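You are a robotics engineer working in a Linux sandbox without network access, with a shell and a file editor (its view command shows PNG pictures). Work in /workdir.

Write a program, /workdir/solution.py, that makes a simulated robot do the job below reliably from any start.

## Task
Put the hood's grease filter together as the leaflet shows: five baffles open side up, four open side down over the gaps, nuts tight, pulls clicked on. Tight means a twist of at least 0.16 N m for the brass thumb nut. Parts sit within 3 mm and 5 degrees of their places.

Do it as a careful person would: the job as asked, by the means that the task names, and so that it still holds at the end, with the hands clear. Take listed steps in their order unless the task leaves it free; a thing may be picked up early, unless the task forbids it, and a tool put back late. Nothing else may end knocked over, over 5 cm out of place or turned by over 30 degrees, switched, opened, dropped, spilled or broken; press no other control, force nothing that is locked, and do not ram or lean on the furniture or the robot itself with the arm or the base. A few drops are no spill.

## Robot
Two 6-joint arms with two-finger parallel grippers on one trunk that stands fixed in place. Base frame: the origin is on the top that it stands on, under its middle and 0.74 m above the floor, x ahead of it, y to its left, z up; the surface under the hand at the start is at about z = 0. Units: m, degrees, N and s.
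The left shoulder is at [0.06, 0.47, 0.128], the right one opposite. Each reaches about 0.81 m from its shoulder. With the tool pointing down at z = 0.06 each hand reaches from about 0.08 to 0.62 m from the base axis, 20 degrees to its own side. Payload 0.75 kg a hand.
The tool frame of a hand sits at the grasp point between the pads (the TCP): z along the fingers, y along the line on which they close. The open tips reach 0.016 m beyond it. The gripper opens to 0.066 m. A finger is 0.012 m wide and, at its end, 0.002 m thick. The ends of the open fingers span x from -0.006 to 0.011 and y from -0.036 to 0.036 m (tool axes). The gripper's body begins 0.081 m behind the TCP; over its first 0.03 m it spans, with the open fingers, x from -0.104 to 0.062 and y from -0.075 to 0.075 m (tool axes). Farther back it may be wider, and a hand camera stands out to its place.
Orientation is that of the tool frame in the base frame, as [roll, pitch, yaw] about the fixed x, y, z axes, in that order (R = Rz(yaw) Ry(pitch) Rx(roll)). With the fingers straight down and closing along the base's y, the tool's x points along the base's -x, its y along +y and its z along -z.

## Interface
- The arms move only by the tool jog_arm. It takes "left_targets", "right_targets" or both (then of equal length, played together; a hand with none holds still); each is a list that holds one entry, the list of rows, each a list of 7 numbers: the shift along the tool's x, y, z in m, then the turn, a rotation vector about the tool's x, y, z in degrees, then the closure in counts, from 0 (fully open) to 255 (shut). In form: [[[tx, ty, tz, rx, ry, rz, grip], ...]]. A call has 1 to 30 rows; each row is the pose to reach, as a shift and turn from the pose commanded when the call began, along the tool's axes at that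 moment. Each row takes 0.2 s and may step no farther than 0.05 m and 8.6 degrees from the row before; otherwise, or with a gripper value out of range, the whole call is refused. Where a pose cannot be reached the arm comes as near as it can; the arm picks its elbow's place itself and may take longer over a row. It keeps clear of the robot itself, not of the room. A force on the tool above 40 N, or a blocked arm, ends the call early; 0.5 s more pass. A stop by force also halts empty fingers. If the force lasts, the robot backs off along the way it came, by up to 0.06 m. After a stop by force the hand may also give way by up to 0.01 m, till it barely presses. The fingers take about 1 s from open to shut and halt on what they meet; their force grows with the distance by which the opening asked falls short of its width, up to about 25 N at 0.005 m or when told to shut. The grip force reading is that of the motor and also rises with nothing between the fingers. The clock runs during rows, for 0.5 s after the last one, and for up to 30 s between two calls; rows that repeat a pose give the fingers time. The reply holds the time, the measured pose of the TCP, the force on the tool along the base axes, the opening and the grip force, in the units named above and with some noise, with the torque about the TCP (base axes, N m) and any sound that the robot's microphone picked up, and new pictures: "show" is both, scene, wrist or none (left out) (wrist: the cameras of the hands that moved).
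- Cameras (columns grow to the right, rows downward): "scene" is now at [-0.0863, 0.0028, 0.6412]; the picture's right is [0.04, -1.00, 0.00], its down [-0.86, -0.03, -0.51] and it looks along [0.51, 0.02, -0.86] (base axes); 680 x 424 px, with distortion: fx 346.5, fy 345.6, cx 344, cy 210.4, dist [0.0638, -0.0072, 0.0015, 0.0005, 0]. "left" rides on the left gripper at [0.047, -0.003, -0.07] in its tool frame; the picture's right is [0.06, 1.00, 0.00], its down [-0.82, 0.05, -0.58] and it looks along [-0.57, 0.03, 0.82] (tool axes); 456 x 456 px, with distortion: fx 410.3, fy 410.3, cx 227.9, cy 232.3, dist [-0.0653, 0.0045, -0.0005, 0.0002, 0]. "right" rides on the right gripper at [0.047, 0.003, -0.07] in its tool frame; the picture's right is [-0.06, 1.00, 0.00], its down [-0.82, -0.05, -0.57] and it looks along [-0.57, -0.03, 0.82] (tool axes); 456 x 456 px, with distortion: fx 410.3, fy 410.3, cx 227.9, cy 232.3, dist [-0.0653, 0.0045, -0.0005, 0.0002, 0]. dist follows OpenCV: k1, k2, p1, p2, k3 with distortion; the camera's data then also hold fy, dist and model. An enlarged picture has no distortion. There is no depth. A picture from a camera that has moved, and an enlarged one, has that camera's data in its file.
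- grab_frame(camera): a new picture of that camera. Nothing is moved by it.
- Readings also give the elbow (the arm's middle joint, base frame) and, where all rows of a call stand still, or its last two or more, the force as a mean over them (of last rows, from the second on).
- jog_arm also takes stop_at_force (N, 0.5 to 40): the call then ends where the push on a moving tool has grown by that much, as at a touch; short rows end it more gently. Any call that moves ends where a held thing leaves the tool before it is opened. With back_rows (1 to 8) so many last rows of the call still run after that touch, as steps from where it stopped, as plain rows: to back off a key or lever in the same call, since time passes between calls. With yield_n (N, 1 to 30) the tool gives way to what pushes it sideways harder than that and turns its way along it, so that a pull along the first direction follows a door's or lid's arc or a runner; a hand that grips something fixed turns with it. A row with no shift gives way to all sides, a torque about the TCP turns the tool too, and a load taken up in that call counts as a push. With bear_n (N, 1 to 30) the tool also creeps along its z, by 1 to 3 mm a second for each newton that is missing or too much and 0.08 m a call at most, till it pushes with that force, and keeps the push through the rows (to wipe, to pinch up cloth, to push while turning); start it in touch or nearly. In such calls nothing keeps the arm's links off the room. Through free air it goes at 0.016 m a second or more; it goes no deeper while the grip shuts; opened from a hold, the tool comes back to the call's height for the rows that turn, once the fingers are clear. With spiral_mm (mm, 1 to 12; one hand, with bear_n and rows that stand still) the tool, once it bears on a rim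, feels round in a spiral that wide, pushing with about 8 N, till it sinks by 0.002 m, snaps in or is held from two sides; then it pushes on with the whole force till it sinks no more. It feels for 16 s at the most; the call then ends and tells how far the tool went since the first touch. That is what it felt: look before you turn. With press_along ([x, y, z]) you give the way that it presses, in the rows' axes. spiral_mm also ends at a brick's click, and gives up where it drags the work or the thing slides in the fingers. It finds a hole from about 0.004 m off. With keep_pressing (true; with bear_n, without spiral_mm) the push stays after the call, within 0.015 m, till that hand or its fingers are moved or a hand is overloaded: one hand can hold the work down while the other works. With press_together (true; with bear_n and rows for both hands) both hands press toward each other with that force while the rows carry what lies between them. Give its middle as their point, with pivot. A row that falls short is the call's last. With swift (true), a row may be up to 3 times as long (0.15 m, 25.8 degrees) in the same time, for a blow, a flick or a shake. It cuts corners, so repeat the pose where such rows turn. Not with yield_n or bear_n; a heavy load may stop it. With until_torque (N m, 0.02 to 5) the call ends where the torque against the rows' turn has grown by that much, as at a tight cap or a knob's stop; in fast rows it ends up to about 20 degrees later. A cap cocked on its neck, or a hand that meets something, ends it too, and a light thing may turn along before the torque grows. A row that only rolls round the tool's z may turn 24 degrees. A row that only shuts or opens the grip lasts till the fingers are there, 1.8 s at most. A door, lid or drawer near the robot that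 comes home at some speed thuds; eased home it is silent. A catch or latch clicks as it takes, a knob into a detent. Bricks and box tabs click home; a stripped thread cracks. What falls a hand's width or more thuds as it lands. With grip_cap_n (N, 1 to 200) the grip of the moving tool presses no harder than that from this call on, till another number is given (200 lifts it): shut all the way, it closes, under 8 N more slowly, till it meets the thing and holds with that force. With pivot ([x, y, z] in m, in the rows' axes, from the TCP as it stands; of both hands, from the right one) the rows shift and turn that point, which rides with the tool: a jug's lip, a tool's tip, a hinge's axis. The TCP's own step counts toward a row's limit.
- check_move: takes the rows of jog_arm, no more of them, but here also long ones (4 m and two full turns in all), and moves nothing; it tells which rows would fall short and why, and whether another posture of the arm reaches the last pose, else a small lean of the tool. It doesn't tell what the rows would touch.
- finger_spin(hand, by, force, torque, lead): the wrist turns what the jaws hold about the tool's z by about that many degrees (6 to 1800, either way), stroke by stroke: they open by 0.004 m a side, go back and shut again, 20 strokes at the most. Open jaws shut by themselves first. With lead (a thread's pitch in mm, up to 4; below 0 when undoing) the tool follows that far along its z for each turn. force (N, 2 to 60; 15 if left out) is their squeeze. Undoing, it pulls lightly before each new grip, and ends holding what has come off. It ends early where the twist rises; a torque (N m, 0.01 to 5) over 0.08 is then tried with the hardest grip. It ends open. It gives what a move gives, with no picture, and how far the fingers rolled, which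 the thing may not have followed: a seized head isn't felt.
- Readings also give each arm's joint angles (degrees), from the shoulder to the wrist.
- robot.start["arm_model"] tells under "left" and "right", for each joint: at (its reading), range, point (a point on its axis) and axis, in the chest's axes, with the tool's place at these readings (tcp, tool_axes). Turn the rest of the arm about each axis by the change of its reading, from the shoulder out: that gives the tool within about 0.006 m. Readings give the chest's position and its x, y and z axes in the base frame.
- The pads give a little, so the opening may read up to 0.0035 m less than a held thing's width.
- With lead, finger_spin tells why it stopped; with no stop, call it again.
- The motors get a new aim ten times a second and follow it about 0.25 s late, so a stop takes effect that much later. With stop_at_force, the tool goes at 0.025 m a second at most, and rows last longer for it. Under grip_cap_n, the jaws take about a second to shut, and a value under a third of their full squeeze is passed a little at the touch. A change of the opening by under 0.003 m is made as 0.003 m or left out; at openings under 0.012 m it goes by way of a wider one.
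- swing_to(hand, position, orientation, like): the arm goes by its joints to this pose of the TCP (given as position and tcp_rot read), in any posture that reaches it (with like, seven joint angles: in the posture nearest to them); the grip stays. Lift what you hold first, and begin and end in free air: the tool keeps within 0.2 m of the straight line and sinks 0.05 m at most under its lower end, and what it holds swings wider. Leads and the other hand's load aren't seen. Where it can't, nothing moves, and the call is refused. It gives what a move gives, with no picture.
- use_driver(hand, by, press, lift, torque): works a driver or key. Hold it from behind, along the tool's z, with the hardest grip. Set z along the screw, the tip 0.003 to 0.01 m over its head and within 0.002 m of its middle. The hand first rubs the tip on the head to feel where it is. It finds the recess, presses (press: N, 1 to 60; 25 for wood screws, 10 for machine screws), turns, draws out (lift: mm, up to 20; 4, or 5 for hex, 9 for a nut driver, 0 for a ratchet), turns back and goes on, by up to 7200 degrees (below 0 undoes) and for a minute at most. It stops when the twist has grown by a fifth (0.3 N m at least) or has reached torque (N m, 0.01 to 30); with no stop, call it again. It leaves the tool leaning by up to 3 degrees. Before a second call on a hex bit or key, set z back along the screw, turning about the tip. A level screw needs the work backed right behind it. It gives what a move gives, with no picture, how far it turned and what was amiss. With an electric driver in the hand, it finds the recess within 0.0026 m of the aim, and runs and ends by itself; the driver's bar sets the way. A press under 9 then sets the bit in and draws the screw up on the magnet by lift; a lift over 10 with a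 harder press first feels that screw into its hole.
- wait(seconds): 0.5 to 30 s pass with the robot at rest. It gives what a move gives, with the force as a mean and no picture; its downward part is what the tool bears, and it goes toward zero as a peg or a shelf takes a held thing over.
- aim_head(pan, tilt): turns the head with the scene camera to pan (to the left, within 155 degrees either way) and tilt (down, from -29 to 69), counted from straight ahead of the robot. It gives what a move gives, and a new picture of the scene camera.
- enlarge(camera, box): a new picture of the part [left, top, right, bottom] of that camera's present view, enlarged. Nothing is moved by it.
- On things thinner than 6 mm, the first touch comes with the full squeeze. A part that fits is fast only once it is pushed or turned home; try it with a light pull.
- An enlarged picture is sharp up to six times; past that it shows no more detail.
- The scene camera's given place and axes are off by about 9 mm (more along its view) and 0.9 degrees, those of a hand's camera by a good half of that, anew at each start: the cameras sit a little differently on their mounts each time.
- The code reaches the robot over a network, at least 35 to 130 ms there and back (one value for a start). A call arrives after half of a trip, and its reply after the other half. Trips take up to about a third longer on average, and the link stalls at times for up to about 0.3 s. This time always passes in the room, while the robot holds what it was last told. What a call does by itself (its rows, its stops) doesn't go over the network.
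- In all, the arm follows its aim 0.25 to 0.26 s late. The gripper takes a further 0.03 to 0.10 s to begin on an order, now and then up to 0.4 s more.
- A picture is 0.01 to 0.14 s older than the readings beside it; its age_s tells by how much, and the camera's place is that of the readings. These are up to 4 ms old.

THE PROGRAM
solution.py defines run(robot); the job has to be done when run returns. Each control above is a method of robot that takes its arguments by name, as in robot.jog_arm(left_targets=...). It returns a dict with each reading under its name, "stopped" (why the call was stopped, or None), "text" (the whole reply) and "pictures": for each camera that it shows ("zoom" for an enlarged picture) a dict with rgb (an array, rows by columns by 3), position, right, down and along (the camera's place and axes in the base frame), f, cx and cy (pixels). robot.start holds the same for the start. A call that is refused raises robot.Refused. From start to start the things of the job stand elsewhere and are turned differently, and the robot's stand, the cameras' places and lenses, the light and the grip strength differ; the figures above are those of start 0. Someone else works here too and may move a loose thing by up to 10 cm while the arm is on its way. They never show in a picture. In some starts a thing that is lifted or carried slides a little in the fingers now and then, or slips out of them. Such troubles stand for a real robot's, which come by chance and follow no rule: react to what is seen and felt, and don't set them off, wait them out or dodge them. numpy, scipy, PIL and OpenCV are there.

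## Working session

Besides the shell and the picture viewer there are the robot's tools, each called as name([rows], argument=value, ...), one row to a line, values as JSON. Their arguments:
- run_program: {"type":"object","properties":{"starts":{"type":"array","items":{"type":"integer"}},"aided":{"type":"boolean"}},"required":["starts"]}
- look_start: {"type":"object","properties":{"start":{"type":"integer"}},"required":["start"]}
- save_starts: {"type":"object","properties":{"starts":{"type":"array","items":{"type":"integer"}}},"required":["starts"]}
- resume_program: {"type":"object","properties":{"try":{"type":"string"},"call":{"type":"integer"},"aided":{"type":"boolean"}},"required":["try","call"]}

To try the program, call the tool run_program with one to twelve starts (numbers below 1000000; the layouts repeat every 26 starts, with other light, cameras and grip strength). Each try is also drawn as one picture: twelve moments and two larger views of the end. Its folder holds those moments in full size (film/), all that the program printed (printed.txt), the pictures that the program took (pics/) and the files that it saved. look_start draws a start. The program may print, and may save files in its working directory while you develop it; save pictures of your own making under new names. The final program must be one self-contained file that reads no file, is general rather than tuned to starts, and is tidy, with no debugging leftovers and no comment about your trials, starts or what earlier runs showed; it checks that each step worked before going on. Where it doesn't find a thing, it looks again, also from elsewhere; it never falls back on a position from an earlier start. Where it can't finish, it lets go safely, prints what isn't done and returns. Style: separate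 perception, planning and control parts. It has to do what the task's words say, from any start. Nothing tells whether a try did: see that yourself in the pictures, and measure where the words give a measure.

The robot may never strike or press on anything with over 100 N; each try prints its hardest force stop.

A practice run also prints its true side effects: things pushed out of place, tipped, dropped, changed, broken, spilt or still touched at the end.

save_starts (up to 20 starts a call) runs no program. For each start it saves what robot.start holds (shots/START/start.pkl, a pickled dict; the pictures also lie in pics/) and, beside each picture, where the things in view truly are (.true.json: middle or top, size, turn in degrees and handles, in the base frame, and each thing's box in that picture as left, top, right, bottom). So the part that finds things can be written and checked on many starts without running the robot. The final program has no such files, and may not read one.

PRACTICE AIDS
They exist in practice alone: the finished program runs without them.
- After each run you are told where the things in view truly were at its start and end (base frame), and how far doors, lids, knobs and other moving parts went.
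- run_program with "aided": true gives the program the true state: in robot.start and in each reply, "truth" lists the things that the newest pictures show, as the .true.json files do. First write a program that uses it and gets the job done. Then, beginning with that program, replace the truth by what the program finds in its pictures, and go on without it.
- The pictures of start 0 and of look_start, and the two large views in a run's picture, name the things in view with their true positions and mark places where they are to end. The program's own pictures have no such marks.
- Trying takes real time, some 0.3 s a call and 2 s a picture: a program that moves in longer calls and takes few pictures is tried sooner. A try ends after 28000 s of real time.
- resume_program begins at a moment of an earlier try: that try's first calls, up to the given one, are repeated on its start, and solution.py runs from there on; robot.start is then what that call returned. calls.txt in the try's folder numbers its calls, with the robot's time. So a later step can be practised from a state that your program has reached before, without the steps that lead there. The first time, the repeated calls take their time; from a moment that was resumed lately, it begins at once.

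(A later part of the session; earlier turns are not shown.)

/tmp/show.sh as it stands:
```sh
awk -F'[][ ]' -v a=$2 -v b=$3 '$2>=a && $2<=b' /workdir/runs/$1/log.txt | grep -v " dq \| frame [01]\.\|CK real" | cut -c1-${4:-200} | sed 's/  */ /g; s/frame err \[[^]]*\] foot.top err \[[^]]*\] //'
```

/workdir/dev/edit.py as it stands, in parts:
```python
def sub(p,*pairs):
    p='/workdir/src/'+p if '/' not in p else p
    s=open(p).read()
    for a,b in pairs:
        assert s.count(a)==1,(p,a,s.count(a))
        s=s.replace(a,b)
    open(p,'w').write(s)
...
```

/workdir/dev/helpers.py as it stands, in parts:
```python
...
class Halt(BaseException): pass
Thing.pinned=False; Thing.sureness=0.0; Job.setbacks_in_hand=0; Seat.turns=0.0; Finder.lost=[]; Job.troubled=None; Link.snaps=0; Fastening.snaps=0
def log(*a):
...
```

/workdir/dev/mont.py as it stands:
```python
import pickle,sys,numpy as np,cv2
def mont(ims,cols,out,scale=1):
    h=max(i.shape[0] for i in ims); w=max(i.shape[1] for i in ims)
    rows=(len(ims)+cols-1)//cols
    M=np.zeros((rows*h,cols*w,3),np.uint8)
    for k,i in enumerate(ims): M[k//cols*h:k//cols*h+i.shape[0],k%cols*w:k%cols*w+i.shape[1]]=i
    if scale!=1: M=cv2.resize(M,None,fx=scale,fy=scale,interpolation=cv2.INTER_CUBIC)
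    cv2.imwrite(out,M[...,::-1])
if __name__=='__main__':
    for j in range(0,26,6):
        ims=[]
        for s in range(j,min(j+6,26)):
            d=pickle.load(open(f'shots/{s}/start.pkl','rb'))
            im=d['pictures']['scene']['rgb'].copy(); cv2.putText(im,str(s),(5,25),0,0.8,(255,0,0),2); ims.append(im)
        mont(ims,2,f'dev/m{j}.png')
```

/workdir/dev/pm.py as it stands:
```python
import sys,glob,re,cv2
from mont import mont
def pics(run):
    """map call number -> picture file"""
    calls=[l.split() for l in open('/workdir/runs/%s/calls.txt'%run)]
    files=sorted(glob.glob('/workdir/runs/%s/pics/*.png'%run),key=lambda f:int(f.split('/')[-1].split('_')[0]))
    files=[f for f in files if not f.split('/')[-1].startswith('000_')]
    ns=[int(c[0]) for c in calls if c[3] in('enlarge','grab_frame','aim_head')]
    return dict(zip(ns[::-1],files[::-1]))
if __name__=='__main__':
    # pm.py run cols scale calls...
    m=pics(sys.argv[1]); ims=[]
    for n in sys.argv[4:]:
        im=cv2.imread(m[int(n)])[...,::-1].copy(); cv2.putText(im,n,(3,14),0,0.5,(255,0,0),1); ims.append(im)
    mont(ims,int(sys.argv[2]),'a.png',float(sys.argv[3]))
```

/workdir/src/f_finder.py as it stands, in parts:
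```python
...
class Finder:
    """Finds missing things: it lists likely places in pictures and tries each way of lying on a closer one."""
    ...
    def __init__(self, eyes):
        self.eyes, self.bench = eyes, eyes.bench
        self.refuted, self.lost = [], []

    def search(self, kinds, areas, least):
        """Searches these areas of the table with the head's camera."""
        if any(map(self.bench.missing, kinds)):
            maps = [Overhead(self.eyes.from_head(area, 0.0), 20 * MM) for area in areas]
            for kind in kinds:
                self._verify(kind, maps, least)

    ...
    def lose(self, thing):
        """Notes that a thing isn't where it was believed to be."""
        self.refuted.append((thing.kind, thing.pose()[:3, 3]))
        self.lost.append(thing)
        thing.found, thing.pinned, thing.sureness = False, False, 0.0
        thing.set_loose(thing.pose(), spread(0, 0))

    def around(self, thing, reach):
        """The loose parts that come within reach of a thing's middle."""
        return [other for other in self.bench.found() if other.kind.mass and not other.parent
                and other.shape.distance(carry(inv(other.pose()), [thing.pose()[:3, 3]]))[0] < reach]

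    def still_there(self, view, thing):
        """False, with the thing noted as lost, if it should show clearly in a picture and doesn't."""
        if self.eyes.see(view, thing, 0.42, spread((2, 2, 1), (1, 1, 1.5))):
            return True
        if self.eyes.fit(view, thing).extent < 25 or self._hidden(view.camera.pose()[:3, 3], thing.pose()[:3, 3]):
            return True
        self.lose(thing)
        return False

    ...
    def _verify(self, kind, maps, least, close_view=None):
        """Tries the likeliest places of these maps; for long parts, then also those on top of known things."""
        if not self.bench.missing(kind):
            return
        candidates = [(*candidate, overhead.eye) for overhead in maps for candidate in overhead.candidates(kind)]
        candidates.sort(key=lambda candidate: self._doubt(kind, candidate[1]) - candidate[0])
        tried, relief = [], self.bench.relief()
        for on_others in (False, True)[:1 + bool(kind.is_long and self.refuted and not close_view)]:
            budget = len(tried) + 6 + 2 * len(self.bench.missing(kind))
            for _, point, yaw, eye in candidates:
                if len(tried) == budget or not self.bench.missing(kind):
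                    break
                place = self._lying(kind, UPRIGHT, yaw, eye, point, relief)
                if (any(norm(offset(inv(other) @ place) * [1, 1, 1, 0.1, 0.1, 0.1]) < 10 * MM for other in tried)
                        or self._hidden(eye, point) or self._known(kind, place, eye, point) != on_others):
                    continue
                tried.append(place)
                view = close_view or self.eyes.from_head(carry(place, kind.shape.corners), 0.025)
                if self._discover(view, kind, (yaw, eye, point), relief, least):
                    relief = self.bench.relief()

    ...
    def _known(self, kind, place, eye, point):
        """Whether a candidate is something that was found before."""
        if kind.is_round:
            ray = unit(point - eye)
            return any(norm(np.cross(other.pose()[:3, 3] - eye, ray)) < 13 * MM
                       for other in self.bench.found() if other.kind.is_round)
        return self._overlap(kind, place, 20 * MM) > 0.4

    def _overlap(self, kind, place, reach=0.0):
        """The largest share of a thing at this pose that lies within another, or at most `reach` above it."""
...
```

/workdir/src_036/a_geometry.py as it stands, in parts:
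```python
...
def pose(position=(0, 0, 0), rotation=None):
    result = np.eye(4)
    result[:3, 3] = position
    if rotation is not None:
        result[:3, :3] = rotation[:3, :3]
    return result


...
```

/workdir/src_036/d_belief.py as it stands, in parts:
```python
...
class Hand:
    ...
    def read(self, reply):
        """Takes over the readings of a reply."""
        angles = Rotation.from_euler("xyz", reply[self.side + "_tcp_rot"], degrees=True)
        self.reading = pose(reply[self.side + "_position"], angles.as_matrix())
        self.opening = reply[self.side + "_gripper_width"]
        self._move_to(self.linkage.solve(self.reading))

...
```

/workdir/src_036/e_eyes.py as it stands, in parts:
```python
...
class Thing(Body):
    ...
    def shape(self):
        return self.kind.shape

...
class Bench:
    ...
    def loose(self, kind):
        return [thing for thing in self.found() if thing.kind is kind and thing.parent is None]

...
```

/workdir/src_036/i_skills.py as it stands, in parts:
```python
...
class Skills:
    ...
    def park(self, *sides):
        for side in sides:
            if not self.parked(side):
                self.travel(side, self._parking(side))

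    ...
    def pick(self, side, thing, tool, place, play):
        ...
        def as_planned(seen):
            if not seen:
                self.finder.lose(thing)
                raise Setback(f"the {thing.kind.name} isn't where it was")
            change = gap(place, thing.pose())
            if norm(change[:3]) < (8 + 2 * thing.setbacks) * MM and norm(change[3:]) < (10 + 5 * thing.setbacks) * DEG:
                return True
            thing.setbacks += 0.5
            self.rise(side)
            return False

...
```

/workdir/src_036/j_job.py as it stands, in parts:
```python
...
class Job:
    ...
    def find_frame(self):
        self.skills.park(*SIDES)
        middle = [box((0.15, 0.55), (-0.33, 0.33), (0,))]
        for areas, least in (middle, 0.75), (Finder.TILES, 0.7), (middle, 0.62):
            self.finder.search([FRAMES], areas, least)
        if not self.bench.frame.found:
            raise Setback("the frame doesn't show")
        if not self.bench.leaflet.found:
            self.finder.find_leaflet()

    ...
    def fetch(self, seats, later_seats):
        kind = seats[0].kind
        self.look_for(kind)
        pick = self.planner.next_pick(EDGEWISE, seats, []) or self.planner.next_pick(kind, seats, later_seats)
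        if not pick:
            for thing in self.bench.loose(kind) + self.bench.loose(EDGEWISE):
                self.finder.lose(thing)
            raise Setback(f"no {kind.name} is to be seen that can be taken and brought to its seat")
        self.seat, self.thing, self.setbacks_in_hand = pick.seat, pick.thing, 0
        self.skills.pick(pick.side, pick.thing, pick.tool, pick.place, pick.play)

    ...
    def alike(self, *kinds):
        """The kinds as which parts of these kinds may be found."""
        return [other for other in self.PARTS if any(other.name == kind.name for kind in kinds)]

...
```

```bash
cd /workdir; sh /tmp/show.sh 036_start131 73 112 170; echo; sh /tmp/show.sh 036_start142 86 108 170; grep -l "MISSING" runs/036_*/log.txt
```

```text
[73 114s] PICK lower baffle play 14 [ 0. 48.] right (330 -388 16.0 yaw -0.3 tilt 0.0) grip [ 4. 0. 13. -0. -0. -0.] 4.6s
[75 120s] try baffle (330 -388 16.0 yaw -0.3 tilt 0.0)
[75 120s] ok w baffle 0.82/p0.81 ext 85 u 0.9 [ 0.8 0.7 1.1 0. -0.2 -0.1] of 0.82/37 0.95/20 (#0)
[76 122s] slid r 60 [ 1.4 0.8 0.8 -0.1 -0. 0.1] [0. 0. 4.]
[77 122s] ok w baffle 0.75/p0.71 ext 91 u 1.2 [ 0.4 0.6 0.3 -0.1 -0.1 0. ] of 0.75/33 0.75/28 0.75/33 (#0)
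[77 122s] ok w baffle 0.89/p0.82 ext 21 u 1.3 [-0.1 -1.5 -0.3 0.1 0. 0.1] of 0.89/10 (#0)
[77 122s] ok w baffle 0.90/p0.88 ext 36 u 0.6 [ 0.1 -0.1 -0.2 -0.1 0. -0. ] of 0.90/18 (#0)
[78 124s] slid r 29 [ 0.6 -0.2 -0.1 0. -0.3 0. ] [-0. -0. 3.]
[79 125s] open r 0 -> 31.1 [-0. 0. 5.] [ 0.4 -0.3 -1.3 0.1 -0.1 -0.1]
[80 128s] STOPPED jog_arm stopped in row 6 (right hand): the held thing left the tool; the commanded pose is now the measured one
[80 128s] TEXT jog_arm ['stopped in row 6 (right hand): the held thing left the tool; the commanded pose is now the measured one']
[80 128s] SETBACK the right arm stopped: stopped in row 6 (right hand): the held thing left the tool; the commanded pose is now the measured one
[81 129s] open r 40 -> 39.9 [-2. -1. -0.] [ 0.1 -0. 0. -0. -0. -0. ]
[82 131s] slid r 155 [-1.5 -0.2 -1.5 0. 0.3 -0. ] [ 0. -0. -3.]
[86 134s] ok H baffle 0.93/p0.89 ext 98 u 0.5 [-0. -0. -0. -0. 0. -0.] of 0.93/53 (#0)
[87 134s] ok H baffle 0.90/p0.89 ext 97 u 0.5 [-0.1 -0.1 -0.1 -0. 0. -0. ] of 0.90/50 (#0)
[88 134s] ok H baffle 0.93/p0.96 ext 100 u 0.5 [-0. -0.1 -0.1 -0. 0. -0. ] of 0.93/54 (#0)
[90 134s] try baffle (420 -177 21.0 yaw 90.0 tilt 7.6)
[90 134s] NO H baffle 0.70/p0.65 ext 97 u 2.5 [-0.6 7.3 1.3 -1.1 -6.6 2.4] of 0.42/-12 0.40/-14 0.61/4 0.64/8 0.60/17 0.70/27 0.53/8 0.60/13 0.67/18 0.63/14 0.72/1
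[90 134s] try baffle (429 -185 35.0 yaw 84.4 tilt 0.0)
[90 134s] borrowed 57 of 29 (417 -179 43.4 yaw 85.2 tilt 49.0) 0.1s
[90 134s] NO H baffle 0.83/p0.80 ext 81 u 3.3 [ 2.6 5.5 2.5 20.7 3.1 -1.4] of 0.62/17 0.66/23 0.58/-2 0.56/-3 0.83/29 0.57/15 0.70/25 0.45/4 0.48/3 0.72/23 0.73/24
[91 134s] try baffle (322 -274 35.0 yaw -2.0 tilt 0.1)
[91 134s] NO H baffle 0.68/p0.66 ext 125 u 2.3 [ 9. -3.2 0.8 -4.7 -1. 2.1] of 0.68/34 0.58/20 0.50/7 0.53/9 0.72/30 0.67/27 0.62/19 0.62/19 0.58/17 0.63/24 0.60/1
[91 134s] try baffle (333 -279 35.0 yaw 0.2 tilt 0.1)
[91 134s] NO H baffle 0.77/p0.52 ext 120 u 2.4 [ -0.6 -2.2 5.7 -10.9 -4.9 -1.5] of 0.64/27 0.60/20 0.52/4 0.53/6 0.75/38 0.77/43 0.60/21 0.57/18 0.62/22 0.59/16 
[92 134s] try baffle (291 -274 35.0 yaw -2.0 tilt 0.1)
[92 134s] NO H baffle 0.65/p0.59 ext 121 u 1.7 [ 0. -3.5 -0.4 -3.7 1.9 1. ] of 0.64/30 0.65/31 0.53/12 0.52/11 0.59/18 0.59/21 0.62/25 0.61/24 0.58/9 0.60/21 0.46/
[92 134s] try baffle (303 -280 35.0 yaw -1.1 tilt 0.1)
[92 134s] NO H baffle 0.67/p0.39 ext 126 u 2.2 [ 1.2 -1.3 6. -11.3 -1.5 2.4] of 0.64/30 0.64/30 0.52/11 0.53/12 0.67/32 0.67/33 0.58/24 0.61/28 0.52/6 0.60/23
[93 134s] try baffle (542 -238 11.0 yaw 86.0 tilt 2.6)
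[93 134s] NO H baffle 0.79/p0.42 ext 81 u 2.9 [ 0.7 2.6 -7. 17. -1.6 1.5] of 0.35/-4 0.33/-6 0.54/9 0.66/13 0.58/6 0.79/28 0.40/-2 0.38/-5 0.53/7 0.63/11 0.63/10 
[94 134s] try baffle (500 -195 7.0 yaw 90.0 tilt 0.0)
[94 134s] NO H baffle 0.70/p0.24 ext 94 u 4.7 [ 8.7 -2.1 21.9 12.2 -5.4 2. ] of 0.31/-14 0.35/-5 0.70/14 0.75/14 0.41/-6 0.48/-5 0.40/-4 0.53/7 0.55/-2 0.57/-6 (#2)
[95 134s] try baffle (356 -412 16.0 yaw -2.0 tilt 0.0)
[95 134s] NO H baffle 0.71/p0.50 ext 123 u 3.0 [ -3. -2.1 4.6 -18.3 -0. 2.5] of 0.67/21 0.72/29 0.65/16 0.70/24 0.73/31 0.71/34 0.59/22 0.63/31 0.53/11 0.60/2
[95 134s] try baffle (329 -416 16.0 yaw 0.5 tilt 0.0)
[95 134s] NO H baffle 0.72/p0.56 ext 123 u 2.7 [ 1.5 -1.4 0.5 -18.7 -1.2 0.5] of 0.51/15 0.64/25 0.68/21 0.70/26 0.72/36 0.69/34 0.56/22 0.63/32 0.52/10 0.56/1
[96 134s] try baffle (318 -384 16.0 yaw 0.0 tilt 0.0)
[96 134s] borrowed 0 of 55 (330 -385 16.0 yaw -0.3 tilt 0.0) 0.0s
[96 134s] ok H baffle 0.82/p0.88 ext 126 u 0.3 [ 0.1 -0.8 -0. -0. 0. -0.3] of 0.66/35 0.82/55 0.65/25 0.65/25 (#1)
[96 134s] PICK lower baffle play 14 [ 0. -48.] right (329 76 18.0 yaw 179.9 tilt 1.0) grip [19. 1.5 12.9 -7. -0. -0. ] 1.7s
[99 161s] try baffle (329 76 18.0 yaw 179.9 tilt 1.0)
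[99 161s] NO w baffle 0.58/p0.69 ext 80 u 0.7 [ 0. -1.5 -0.9 0.1 -0. -0. ] of 0.58/15 0.58/16 0.62/13 (#1)
[99 161s] SETBACK the baffle isn't where it was
[100 163s] slid r 175 [-0.2 0.1 5. 2.9 -1.4 -0. ] [ 0. -1. -2.]
[104 171s] ok H baffle 0.86/p0.89 ext 96 u 0.4 [-0. 0. -0.1 0. 0. 0. ] of 0.86/46 (#0)
[105 171s] ok H baffle 0.71/p0.81 ext 128 u 0.4 [ 0. -0. -0. 0. 0. -0.] of 0.71/42 0.75/48 (#0)
[107 171s] try baffle (317 104 16.0 yaw 0.0 tilt 0.0)
[107 171s] NO H baffle 0.65/p0.50 ext 126 u 1.2 [ 2.4 2.7 -2.8 6. -1. -1. ] of 0.52/14 0.50/13 0.56/16 0.58/17 0.49/11 0.55/18 0.59/23 0.65/32 0.55/5 0.54/5 0.50/
[107 171s] try baffle (329 105 16.0 yaw -0.5 tilt 0.0)
[107 171s] NO H baffle 0.59/p0.52 ext 115 u 1.1 [-0.4 0.7 -1.1 6.3 -1.7 -1. ] of 0.50/12 0.39/1 0.57/15 0.56/15 0.54/17 0.55/18 0.59/23 0.59/23 0.57/7 0.57/7 0.50/8
[108 171s] try baffle (318 218 16.0 yaw 0.0 tilt 0.0)
[108 171s] NO H baffle 0.66/p0.64 ext 127 u 1.8 [ 1.4 3.9 1.9 9.2 -2. -2.1] of 0.63/28 0.63/29 0.66/22 0.66/22 0.65/33 0.57/23 0.66/33 0.66/33 0.57/15 0.56/14 0.5
[108 171s] try baffle (331 224 16.0 yaw 0.5 tilt 0.0)
[108 171s] NO H baffle 0.64/p0.56 ext 116 u 1.2 [-5.4 -5.1 0.1 0. -0. -0.8] of 0.64/29 0.63/28 0.66/20 0.65/21 0.61/24 0.55/15 0.58/20 0.57/20 0.59/13 0.59/13 0.6
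[109 171s] try baffle (322 -274 35.0 yaw -2.0 tilt 0.1)
[109 171s] NO H baffle 0.68/p0.63 ext 126 u 2.2 [ 8.6 -3.1 1.4 -4.9 -0.9 1.8] of 0.68/35 0.63/26 0.49/6 0.50/8 0.65/27 0.63/25 0.59/16 0.61/16 0.62/20 0.65/26 0.52/
[109 171s] try baffle (333 -280 35.0 yaw -0.1 tilt 0.1)
[109 171s] NO H baffle 0.68/p0.65 ext 113 u 1.9 [-1.7 0.7 -1.3 -5.2 -1.4 0.4] of 0.68/31 0.59/20 0.48/3 0.51/5 0.72/30 0.71/30 0.58/21 0.64/26 0.52/10 0.58/15 0.58/
[110 171s] try baffle (422 -177 21.0 yaw 90.0 tilt 7.6)
[110 171s] NO H baffle 0.67/p0.29 ext 101 u 2.9 [-1.5 -8.8 7. -9.5 -2.4 -5. ] of 0.43/-12 0.44/-11 0.53/-2 0.57/-5 0.44/-12 0.80/23 0.66/23 0.67/24 0.64/17 0.63/15 
[110 171s] try baffle (429 -167 31.0 yaw 87.3 tilt 2.3)
[110 171s] NO H baffle 0.81/p0.68 ext 65 u 1.8 [ 0.3 -5.6 3.2 -8.4 -1.8 0.1] of 0.35/-9 0.38/-4 0.40/-3 0.42/1 0.63/7 0.50/8 0.56/18 0.58/17 0.51/10 0.56/11 0.68/20
[111 171s] try baffle (320 76 16.0 yaw 0.0 tilt 0.0)
[111 171s] borrowed 0 of 41 (330 77 16.0 yaw -0.1 tilt 0.0) 0.0s
[111 171s] ok H baffle 0.70/p0.87 ext 131 u 1.2 [10.4 0.6 0. 0. 0. -0.1] of 0.70/41 0.60/23 0.52/13 (#0)
[111 171s] PICK lower baffle play 14 [ 0. -48.] right (330 -384 16.0 yaw -0.2 tilt 0.0) grip [19. -0. 13. 0. -0. -0.] 1.9s

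[86 146s] open l 0 -> 31.2 [ 3. -1. 2.] [ 0.4 0.1 -0.6 -0.2 0.1 0.3]
[86 146s] FORCED DROP lift 4 of 6
[88 150s] SETBACK the left arm stopped: the held thing left the tool (forced)
[89 151s] open l 40 -> 40.0 [ 1. -0. -2.] [ 0.1 -0. 0.3 0. -0.1 -0. ]
[90 152s] slid l 160 [ 0.7 -0.1 2.3 -0.1 -0.4 0.2] [ 1. 0. -3.]
[94 156s] ok H baffle 0.93/p0.93 ext 92 u 1.6 [-0.2 0.7 -0.4 0. -0. 0. ] of 0.93/49 (#0)
[95 156s] ok H baffle 0.86/p0.87 ext 129 u 1.4 [ 0. -0.3 0.2 0. 0. 0. ] of 0.86/61 (#0)
[96 156s] ok H baffle 0.93/p0.94 ext 94 u 1.3 [-0.9 -0. -0.3 0. 0. -0. ] of 0.93/51 (#0)
[97 156s] ok H baffle 0.93/p0.93 ext 93 u 0.6 [-0. 0.1 0. 0. 0. -0. ] of 0.93/51 (#0)
[100 158s] try baffle (320 305 16.0 yaw 0.0 tilt 0.0)
[100 158s] NO H baffle 0.67/p0.64 ext 127 u 1.6 [-1. 2.6 2.7 9. -0.9 -1.1] of 0.65/33 0.64/31 0.67/24 0.68/25 0.55/17 0.58/14 0.66/33 0.67/36 0.57/17 0.56/16 0.5
[100 158s] try baffle (325 306 16.0 yaw 0.1 tilt 0.0)
[100 158s] NO H baffle 0.65/p0.59 ext 126 u 1.4 [-0.7 -0.7 4.2 8.1 1. 0.7] of 0.63/30 0.63/31 0.68/24 0.67/25 0.63/26 0.62/23 0.63/30 0.65/32 0.56/16 0.58/18 0.5
[101 158s] try baffle (319 420 16.0 yaw 0.0 tilt 0.0)
[101 158s] NO H baffle 0.71/p0.64 ext 124 u 2.5 [-0.5 -1.1 7.9 13.9 -1.7 -1.8] of 0.56/22 0.59/26 0.65/22 0.67/23 0.34/-17 0.69/33 0.71/37 0.62/21 0.60/18 0.48/2 0.5
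[101 158s] try baffle (328 428 16.0 yaw -1.5 tilt 0.0)
[101 158s] NO H baffle 0.75/p0.81 ext 126 u 2.8 [ 0.7 0.8 -1.9 15.1 -4.7 -3.5] of 0.65/26 0.70/30 0.67/22 0.71/27 0.60/22 0.62/24 0.74/40 0.75/41 0.67/22 0.67/22 0.4
[102 158s] try baffle (320 368 16.0 yaw 0.0 tilt 0.0)
[102 158s] NO H baffle 0.68/p0.62 ext 125 u 1.7 [ 0.7 1.4 -0.4 10.9 -1.5 -1.7] of 0.48/12 0.47/11 0.64/22 0.63/21 0.51/14 0.50/13 0.67/34 0.68/35 0.57/17 0.59/19 0.5
[102 158s] try baffle (328 369 16.0 yaw -0.9 tilt 0.0)
[102 158s] NO H baffle 0.71/p0.64 ext 126 u 2.4 [ 1.1 1.7 -2. 12.4 -4.1 -3.5] of 0.48/12 0.52/17 0.58/14 0.64/21 0.59/27 0.60/22 0.69/35 0.71/38 0.62/19 0.62/18 0.5
[103 158s] try baffle (418 224 7.0 yaw 0.0 tilt 0.0)
[103 158s] NO H baffle 0.64/p0.37 ext 82 u 2.0 [ -0.9 -6.5 0.6 -10.6 -1. 0.1] of 0.35/-4 0.38/0 0.34/-4 0.42/1 0.53/13 0.28/-27 0.36/-6 0.39/-2 0.51/11 0.64/18
[104 158s] try baffle (359 305 16.0 yaw 0.0 tilt 0.0)
[104 158s] NO H baffle 0.61/p0.43 ext 125 u 1.8 [-1.9 4.1 1.5 10. 1.6 1.2] of 0.59/18 0.59/25 0.57/8 0.67/22 0.57/-0 0.53/1 0.63/25 0.61/26 0.57/9 0.56/15 0.48/5
[105 158s] try baffle (310 251 16.0 yaw -2.0 tilt 0.0)
[105 158s] NO H baffle 0.61/p0.47 ext 126 u 1.3 [ 1.6 1.8 -0.8 -1.4 -0.3 2.5] of 0.52/16 0.49/12 0.51/10 0.50/9 0.48/7 0.55/17 0.56/19 0.61/27 0.58/8 0.60/8 0.43/3 
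[106 158s] try baffle (357 420 16.0 yaw 0.0 tilt 0.0)
[106 158s] NO H baffle 0.67/p0.48 ext 124 u 2.5 [-1.7 4.4 4.5 14.9 -1.1 -1.3] of 0.58/15 0.56/22 0.66/15 0.73/28 0.47/3 0.46/4 0.67/26 0.67/32 0.65/12 0.64/19 0.46/
[106 158s] try baffle (333 427 16.0 yaw -1.3 tilt 0.0)
[106 158s] NO H baffle 0.75/p0.80 ext 124 u 2.7 [ 0.5 1.1 -1.1 15.1 -4.2 -3.2] of 0.69/28 0.67/27 0.68/20 0.73/29 0.62/26 0.62/25 0.71/36 0.75/41 0.66/21 0.65/21 0.5
[107 158s] try baffle (357 396 16.0 yaw 0.0 tilt 0.0)
[107 158s] borrowed 0 of 53 (331 396 15.9 yaw 0.2 tilt 0.0) 0.0s
[107 158s] ok H baffle 0.85/p0.86 ext 125 u 3.0 [-26.7 -0.2 -0.1 0. 0. 0.2] of 0.85/53 0.61/21 0.67/27 (#0)
[107 158s] PICK lower baffle play 14 [0. 0.] left (330 280 16.0 yaw 0.0 tilt 0.0) grip [ 4. 0. 13. -0. -0. 0.] 2.0s
runs/036_start131/log.txt
runs/036_start139/log.txt
```

```bash
cd /workdir; python3 dev/pm.py 036_start131 3 0.8 0099 0105H 0111H 2>&1 | tail -2; grep " thing " runs/036_start131/log.txt | cut -c1-90; grep " thing thumb" runs/036_start139/log.txt | cut -c1-90
```

```text
                    ~~~^^^
ValueError: invalid literal for int() with base 10: '0105H'
[61 64s]   thing frame (372 -133 -0.0 yaw -0.2 tilt 0.1)
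[61 64s]   thing leaflet (558 -132 0.1 yaw -0.8 tilt 3.4)
[61 64s]   thing clamp bar (497 192 18.0 yaw 90.6 tilt 0.7)
[61 64s]   thing clamp bar (497 -461 18.0 yaw 89.5 tilt 0.5)
[61 64s]   thing mat (369 191 0.0 yaw -0.1 tilt 0.0)
[61 64s]   thing mat (372 -459 0.0 yaw -0.1 tilt 0.0)
[61 64s]   thing baffle (330 75 17.8 yaw -0.0 tilt 1.0)
[61 64s]   thing baffle (331 249 16.0 yaw -0.1 tilt 180.0)
[61 64s]   thing baffle (331 134 16.0 yaw -0.1 tilt 180.0)
[61 64s]   thing baffle (332 192 15.9 yaw -0.1 tilt 0.0)
[61 64s]   thing baffle (330 -333 16.0 yaw -0.2 tilt 180.0)
[61 64s]   thing baffle (331 307 16.0 yaw -0.1 tilt 180.0)
[61 64s]   thing baffle (330 -445 16.1 yaw -0.1 tilt 180.0)
[61 64s]   thing baffle (331 -389 16.0 yaw -0.2 tilt 0.0)
[61 64s]   thing baffle (330 -501 16.1 yaw -0.2 tilt 180.0)
[61 64s]   thing thumb nut (568 -441 6.5 yaw 0.0 tilt 0.8)
[61 64s]   thing thumb nut (134 -311 6.4 yaw 0.0 tilt 0.2)
[61 64s]   thing thumb nut (209 -567 11.1 yaw 173.3 tilt 57.2)
[61 64s]   thing thumb nut MISSING
[61 64s]   thing pull (288 -660 14.0 yaw 0.0 tilt 1.5)
[61 64s]   thing pull (397 -554 23.1 yaw 0.0 tilt 1.5)
[80 128s] STOPPED jog_arm stopped in row 6 (right hand): the held thing left the tool; the
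[80 128s] TEXT jog_arm ['stopped in row 6 (right hand): the held thing left the tool; the 
[80 128s] SETBACK the right arm stopped: stopped in row 6 (right hand): the held thing lef
[68 101s]   thing thumb nut (396 -643 6.5 yaw 0.0 tilt 0.7)
[68 101s]   thing thumb nut (396 -591 15.5 yaw 0.0 tilt 0.7)
[68 101s]   thing thumb nut (68 -309 6.3 yaw 0.0 tilt 0.5)
[68 101s]   thing thumb nut MISSING
```

View /workdir/a.png

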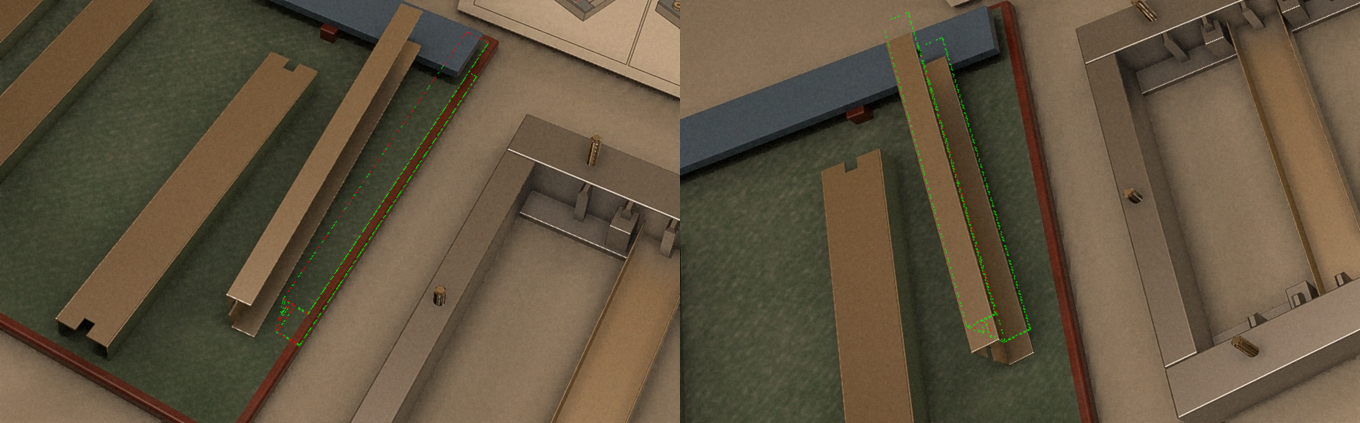

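```bash
cd /workdir; cat dev/pm.py | head -20; ls runs/036_start131/fits | tr '\n' ' '; python3 - <<'E'
import cv2,numpy as np
ims=[cv2.imread('/workdir/runs/036_start131/fits/%s.jpg'%n) for n in ('0099','0111H')]
h=456
cv2.imwrite('/workdir/a.png',np.hstack([cv2.resize(i,None,fx=h/i.shape[0],fy=h/i.shape[0]) for i in ims]))
E
grep -n "try baffle (3[0-9]* 7[0-9] " -A2 runs/036_start131/log.txt | head -12 | cut -c1-200; grep calibrated runs/036_start131/log.txt
```

```text
import sys,glob,re,cv2
from mont import mont
def pics(run):
    """map call number -> picture file"""
    calls=[l.split() for l in open('/workdir/runs/%s/calls.txt'%run)]
    files=sorted(glob.glob('/workdir/runs/%s/pics/*.png'%run),key=lambda f:int(f.split('/')[-1].split('_')[0]))
    files=[f for f in files if not f.split('/')[-1].startswith('000_')]
    ns=[int(c[0]) for c in calls if c[3] in('enlarge','grab_frame','aim_head')]
    return dict(zip(ns[::-1],files[::-1]))
if __name__=='__main__':
    # pm.py run cols scale calls...
    m=pics(sys.argv[1]); ims=[]
    for n in sys.argv[4:]:
        im=cv2.imread(m[int(n)])[...,::-1].copy(); cv2.putText(im,n,(3,14),0,0.5,(255,0,0),1); ims.append(im)
    mont(ims,int(sys.argv[2]),'a.png',float(sys.argv[3]))
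0007H.jpg 0008H.jpg 0011.jpg 0013.jpg 0015.jpg 0017.jpg 0019.jpg 0023.jpg 0025.jpg 0027.jpg 0029.jpg 0031.jpg 0044H.jpg 0045H.jpg 0046H.jpg 0047H.jpg 0048H.jpg 0049H.jpg 0050H.jpg 0051H.jpg 0052H.jpg 0053H.jpg 0054H.jpg 0055H.jpg 0056H.jpg 0057H.jpg 0058H.jpg 0059H.jpg 0060H.jpg 0061H.jpg 0064.jpg 0073.jpg 0073H.jpg 0075.jpg 0077.jpg 0085H.jpg 0086H.jpg 0087H.jpg 0088H.jpg 0090H.jpg 0091H.jpg 0092H.jpg 0093H.jpg 0094H.jpg 0095H.jpg 0096H.jpg 0099.jpg 0103H.jpg 0104H.jpg 0105H.jpg 0107H.jpg 0108H.jpg 0109H.jpg 0110H.jpg 0111H.jpg 0113.jpg 0115.jpg 0119.jpg 0121.jpg 0123.jpg 0124H.jpg 0126.jpg 0128.jpg 31:[48 64s]   try baffle (324 76 16.0 yaw 0.0 tilt 0.0)
32-[48 64s]     borrowed 0 of 41 (333 74 17.5 yaw 0.1 tilt 0.9) 0.1s
33-[48 64s]     ok H baffle 0.80/p0.87 ext 130 u 4.4 [ 17.4  -3.9  -3.7 -27.1   0.2   0. ] of 0.67/37 0.57/19 0.59/22 0.80/41 0.68/26 0.71/31 0.58/10 0.62/14 0.68/25 0.56/8 (#3)
--
148:[99 161s]   try baffle (329 76 18.0 yaw 179.9 tilt 1.0)
149-[99 161s]     NO w baffle 0.58/p0.69 ext 80 u 0.7 [ 0.  -1.5 -0.9  0.1 -0.  -0. ] of 0.58/15 0.58/16 0.62/13 (#1)
150-[99 161s] SETBACK the baffle isn't where it was
--
172:[111 171s]   try baffle (320 76 16.0 yaw 0.0 tilt 0.0)
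173-[111 171s]     borrowed 0 of 41 (330 77 16.0 yaw -0.1 tilt 0.0) 0.0s
174-[111 171s]     ok H baffle 0.70/p0.87 ext 131 u 1.2 [10.4  0.6  0.   0.   0.  -0.1] of 0.70/41 0.60/23 0.52/13 (#0)
[19 30s] calibrated left [ 0.78 -0.27 -0.47 -3.32 -1.53 -3.12] cam [6.4 0.8 2.9 0.5 0.3 0.5] head [-2.6  3.2 -7.5  0.9  0.1  0.5]
[31 55s] calibrated right [-0.4  -0.01 -0.74 -0.1  -0.09 -0.13] cam [ 2.6  7.6 -5.5 -0.1  0.3  0.1] head [-2.8  1.8 -6.6  0.9  0.   0.4]
```

View /workdir/a.png

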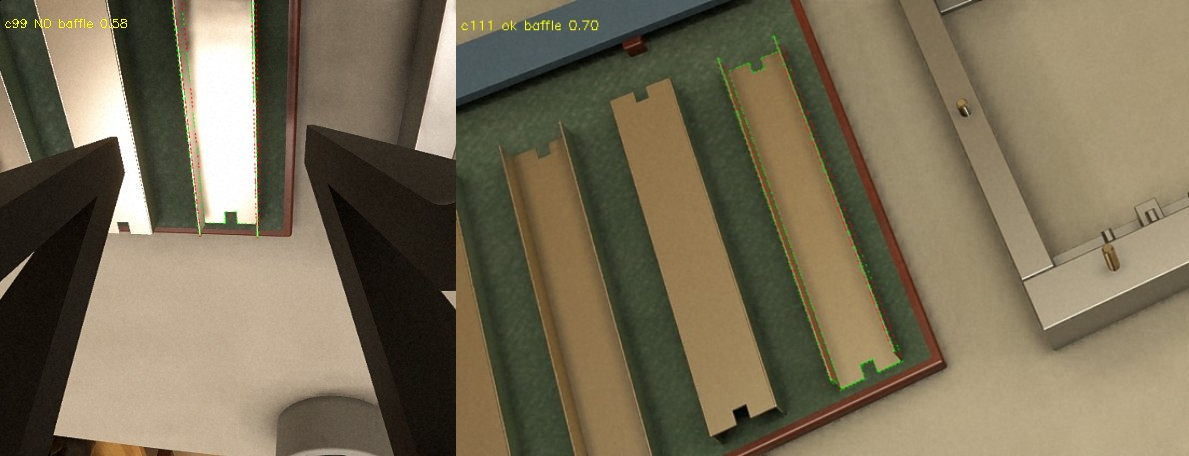

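```bash
cd /workdir/dev; cat edit.py; cat > /tmp/x.py <<'E'
from edit import sub
sub('f_finder.py',
('''        self.refuted, self.lost = [], []
''','''        self.refuted, self.lost, self.orderly = [], [], True
'''),
('''        """Notes that a thing isn't where it was believed to be."""
        self.refuted.append((thing.kind, thing.pose()[:3, 3]))
        self.lost.append(thing)
        thing.found, thing.pinned, thing.sureness = False, False, 0.0
''','''        """Notes that a thing has to be found anew. From now on, parts may lie on top of each other."""
        self.lost.append(thing)
        thing.found, thing.pinned, thing.sureness, self.orderly = False, False, 0.0, False
'''),
('''    def around(self, thing, reach):''','''    def refute(self, thing):
        """Notes that a thing isn't where it was believed to lie, which makes that place a less likely one."""
        self.refuted.append((thing.kind, thing.pose()[:3, 3]))
        self.lose(thing)

    def around(self, thing, reach):'''),
('''            return True
        self.lose(thing)
        return False
''','''            return True
        self.refute(thing)
        return False
'''),
('''bool(kind.is_long and self.refuted and not close_view)''','''bool(kind.is_long and not self.orderly and not close_view)'''),
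('''return self._overlap(kind, place, 20 * MM) > 0.4''','''return self._overlap(kind, place, 20 * MM) > (0.2 if kind.is_long else 0.4)'''))
sub('i_skills.py',
('''            if not seen:
                self.finder.lose(thing)
''','''            if not seen:
                self.finder.refute(thing)
'''))
sub('j_job.py',
('''self.bench.loose(EDGEWISE):
                self.finder.lose(thing)''','''self.bench.loose(EDGEWISE):
                self.finder.refute(thing)'''))
E
PYTHONPATH=. python3 /tmp/x.py; sed -i 's/^Thing.pinned=False;/Finder.orderly=False; Thing.pinned=False;/' helpers.py; grep -n "finder.lose\|finder.refute\|self.lose(\|self.refute(" ../src/*.py
```

```text
def sub(p,*pairs):
    p='/workdir/src/'+p if '/' not in p else p
    s=open(p).read()
    for a,b in pairs:
        assert s.count(a)==1,(p,a,s.count(a))
        s=s.replace(a,b)
    open(p,'w').write(s)
def cut(p,a,b,new):
    p='/workdir/src/'+p if '/' not in p else p
    s=open(p).read(); assert s.count(a)==1,(a,s.count(a)); i=s.index(a); j=s.index(b,i) if b else len(s); open(p,'w').write(s[:i]+new+s[j:])
../src/f_finder.py:110:        self.lose(thing)
../src/f_finder.py:123:        self.refute(thing)
../src/i_skills.py:55:            self.finder.lose(thing)
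../src/i_skills.py:130:                self.finder.refute(thing)
../src/i_skills.py:285:            self.finder.lose(thing)
../src/i_skills.py:435:            skills.finder.lose(pull)
../src/j_job.py:131:                self.finder.refute(thing)
../src/j_job.py:144:            self.finder.lose(thing)
```

```bash
cd /workdir/dev; cat > /tmp/x.py <<'E'
from edit import sub
sub('j_job.py',
('''            self.skills.park(*SIDES)
            self.finder.search(self.alike(kind), Finder.TILES, 0.55)
''','''            self.skills.park(*SIDES)
            self.finder.orderly = False
            self.finder.search(self.alike(kind), Finder.TILES, 0.55)
'''))
E
PYTHONPATH=. python3 /tmp/x.py; cd ..; python3 -c "exec(open('/workdir/solution.py').read())"; rm -rf src_036; cp -r src src_037; rm -rf runs/036_*/pics
```

```text
(no output)
```

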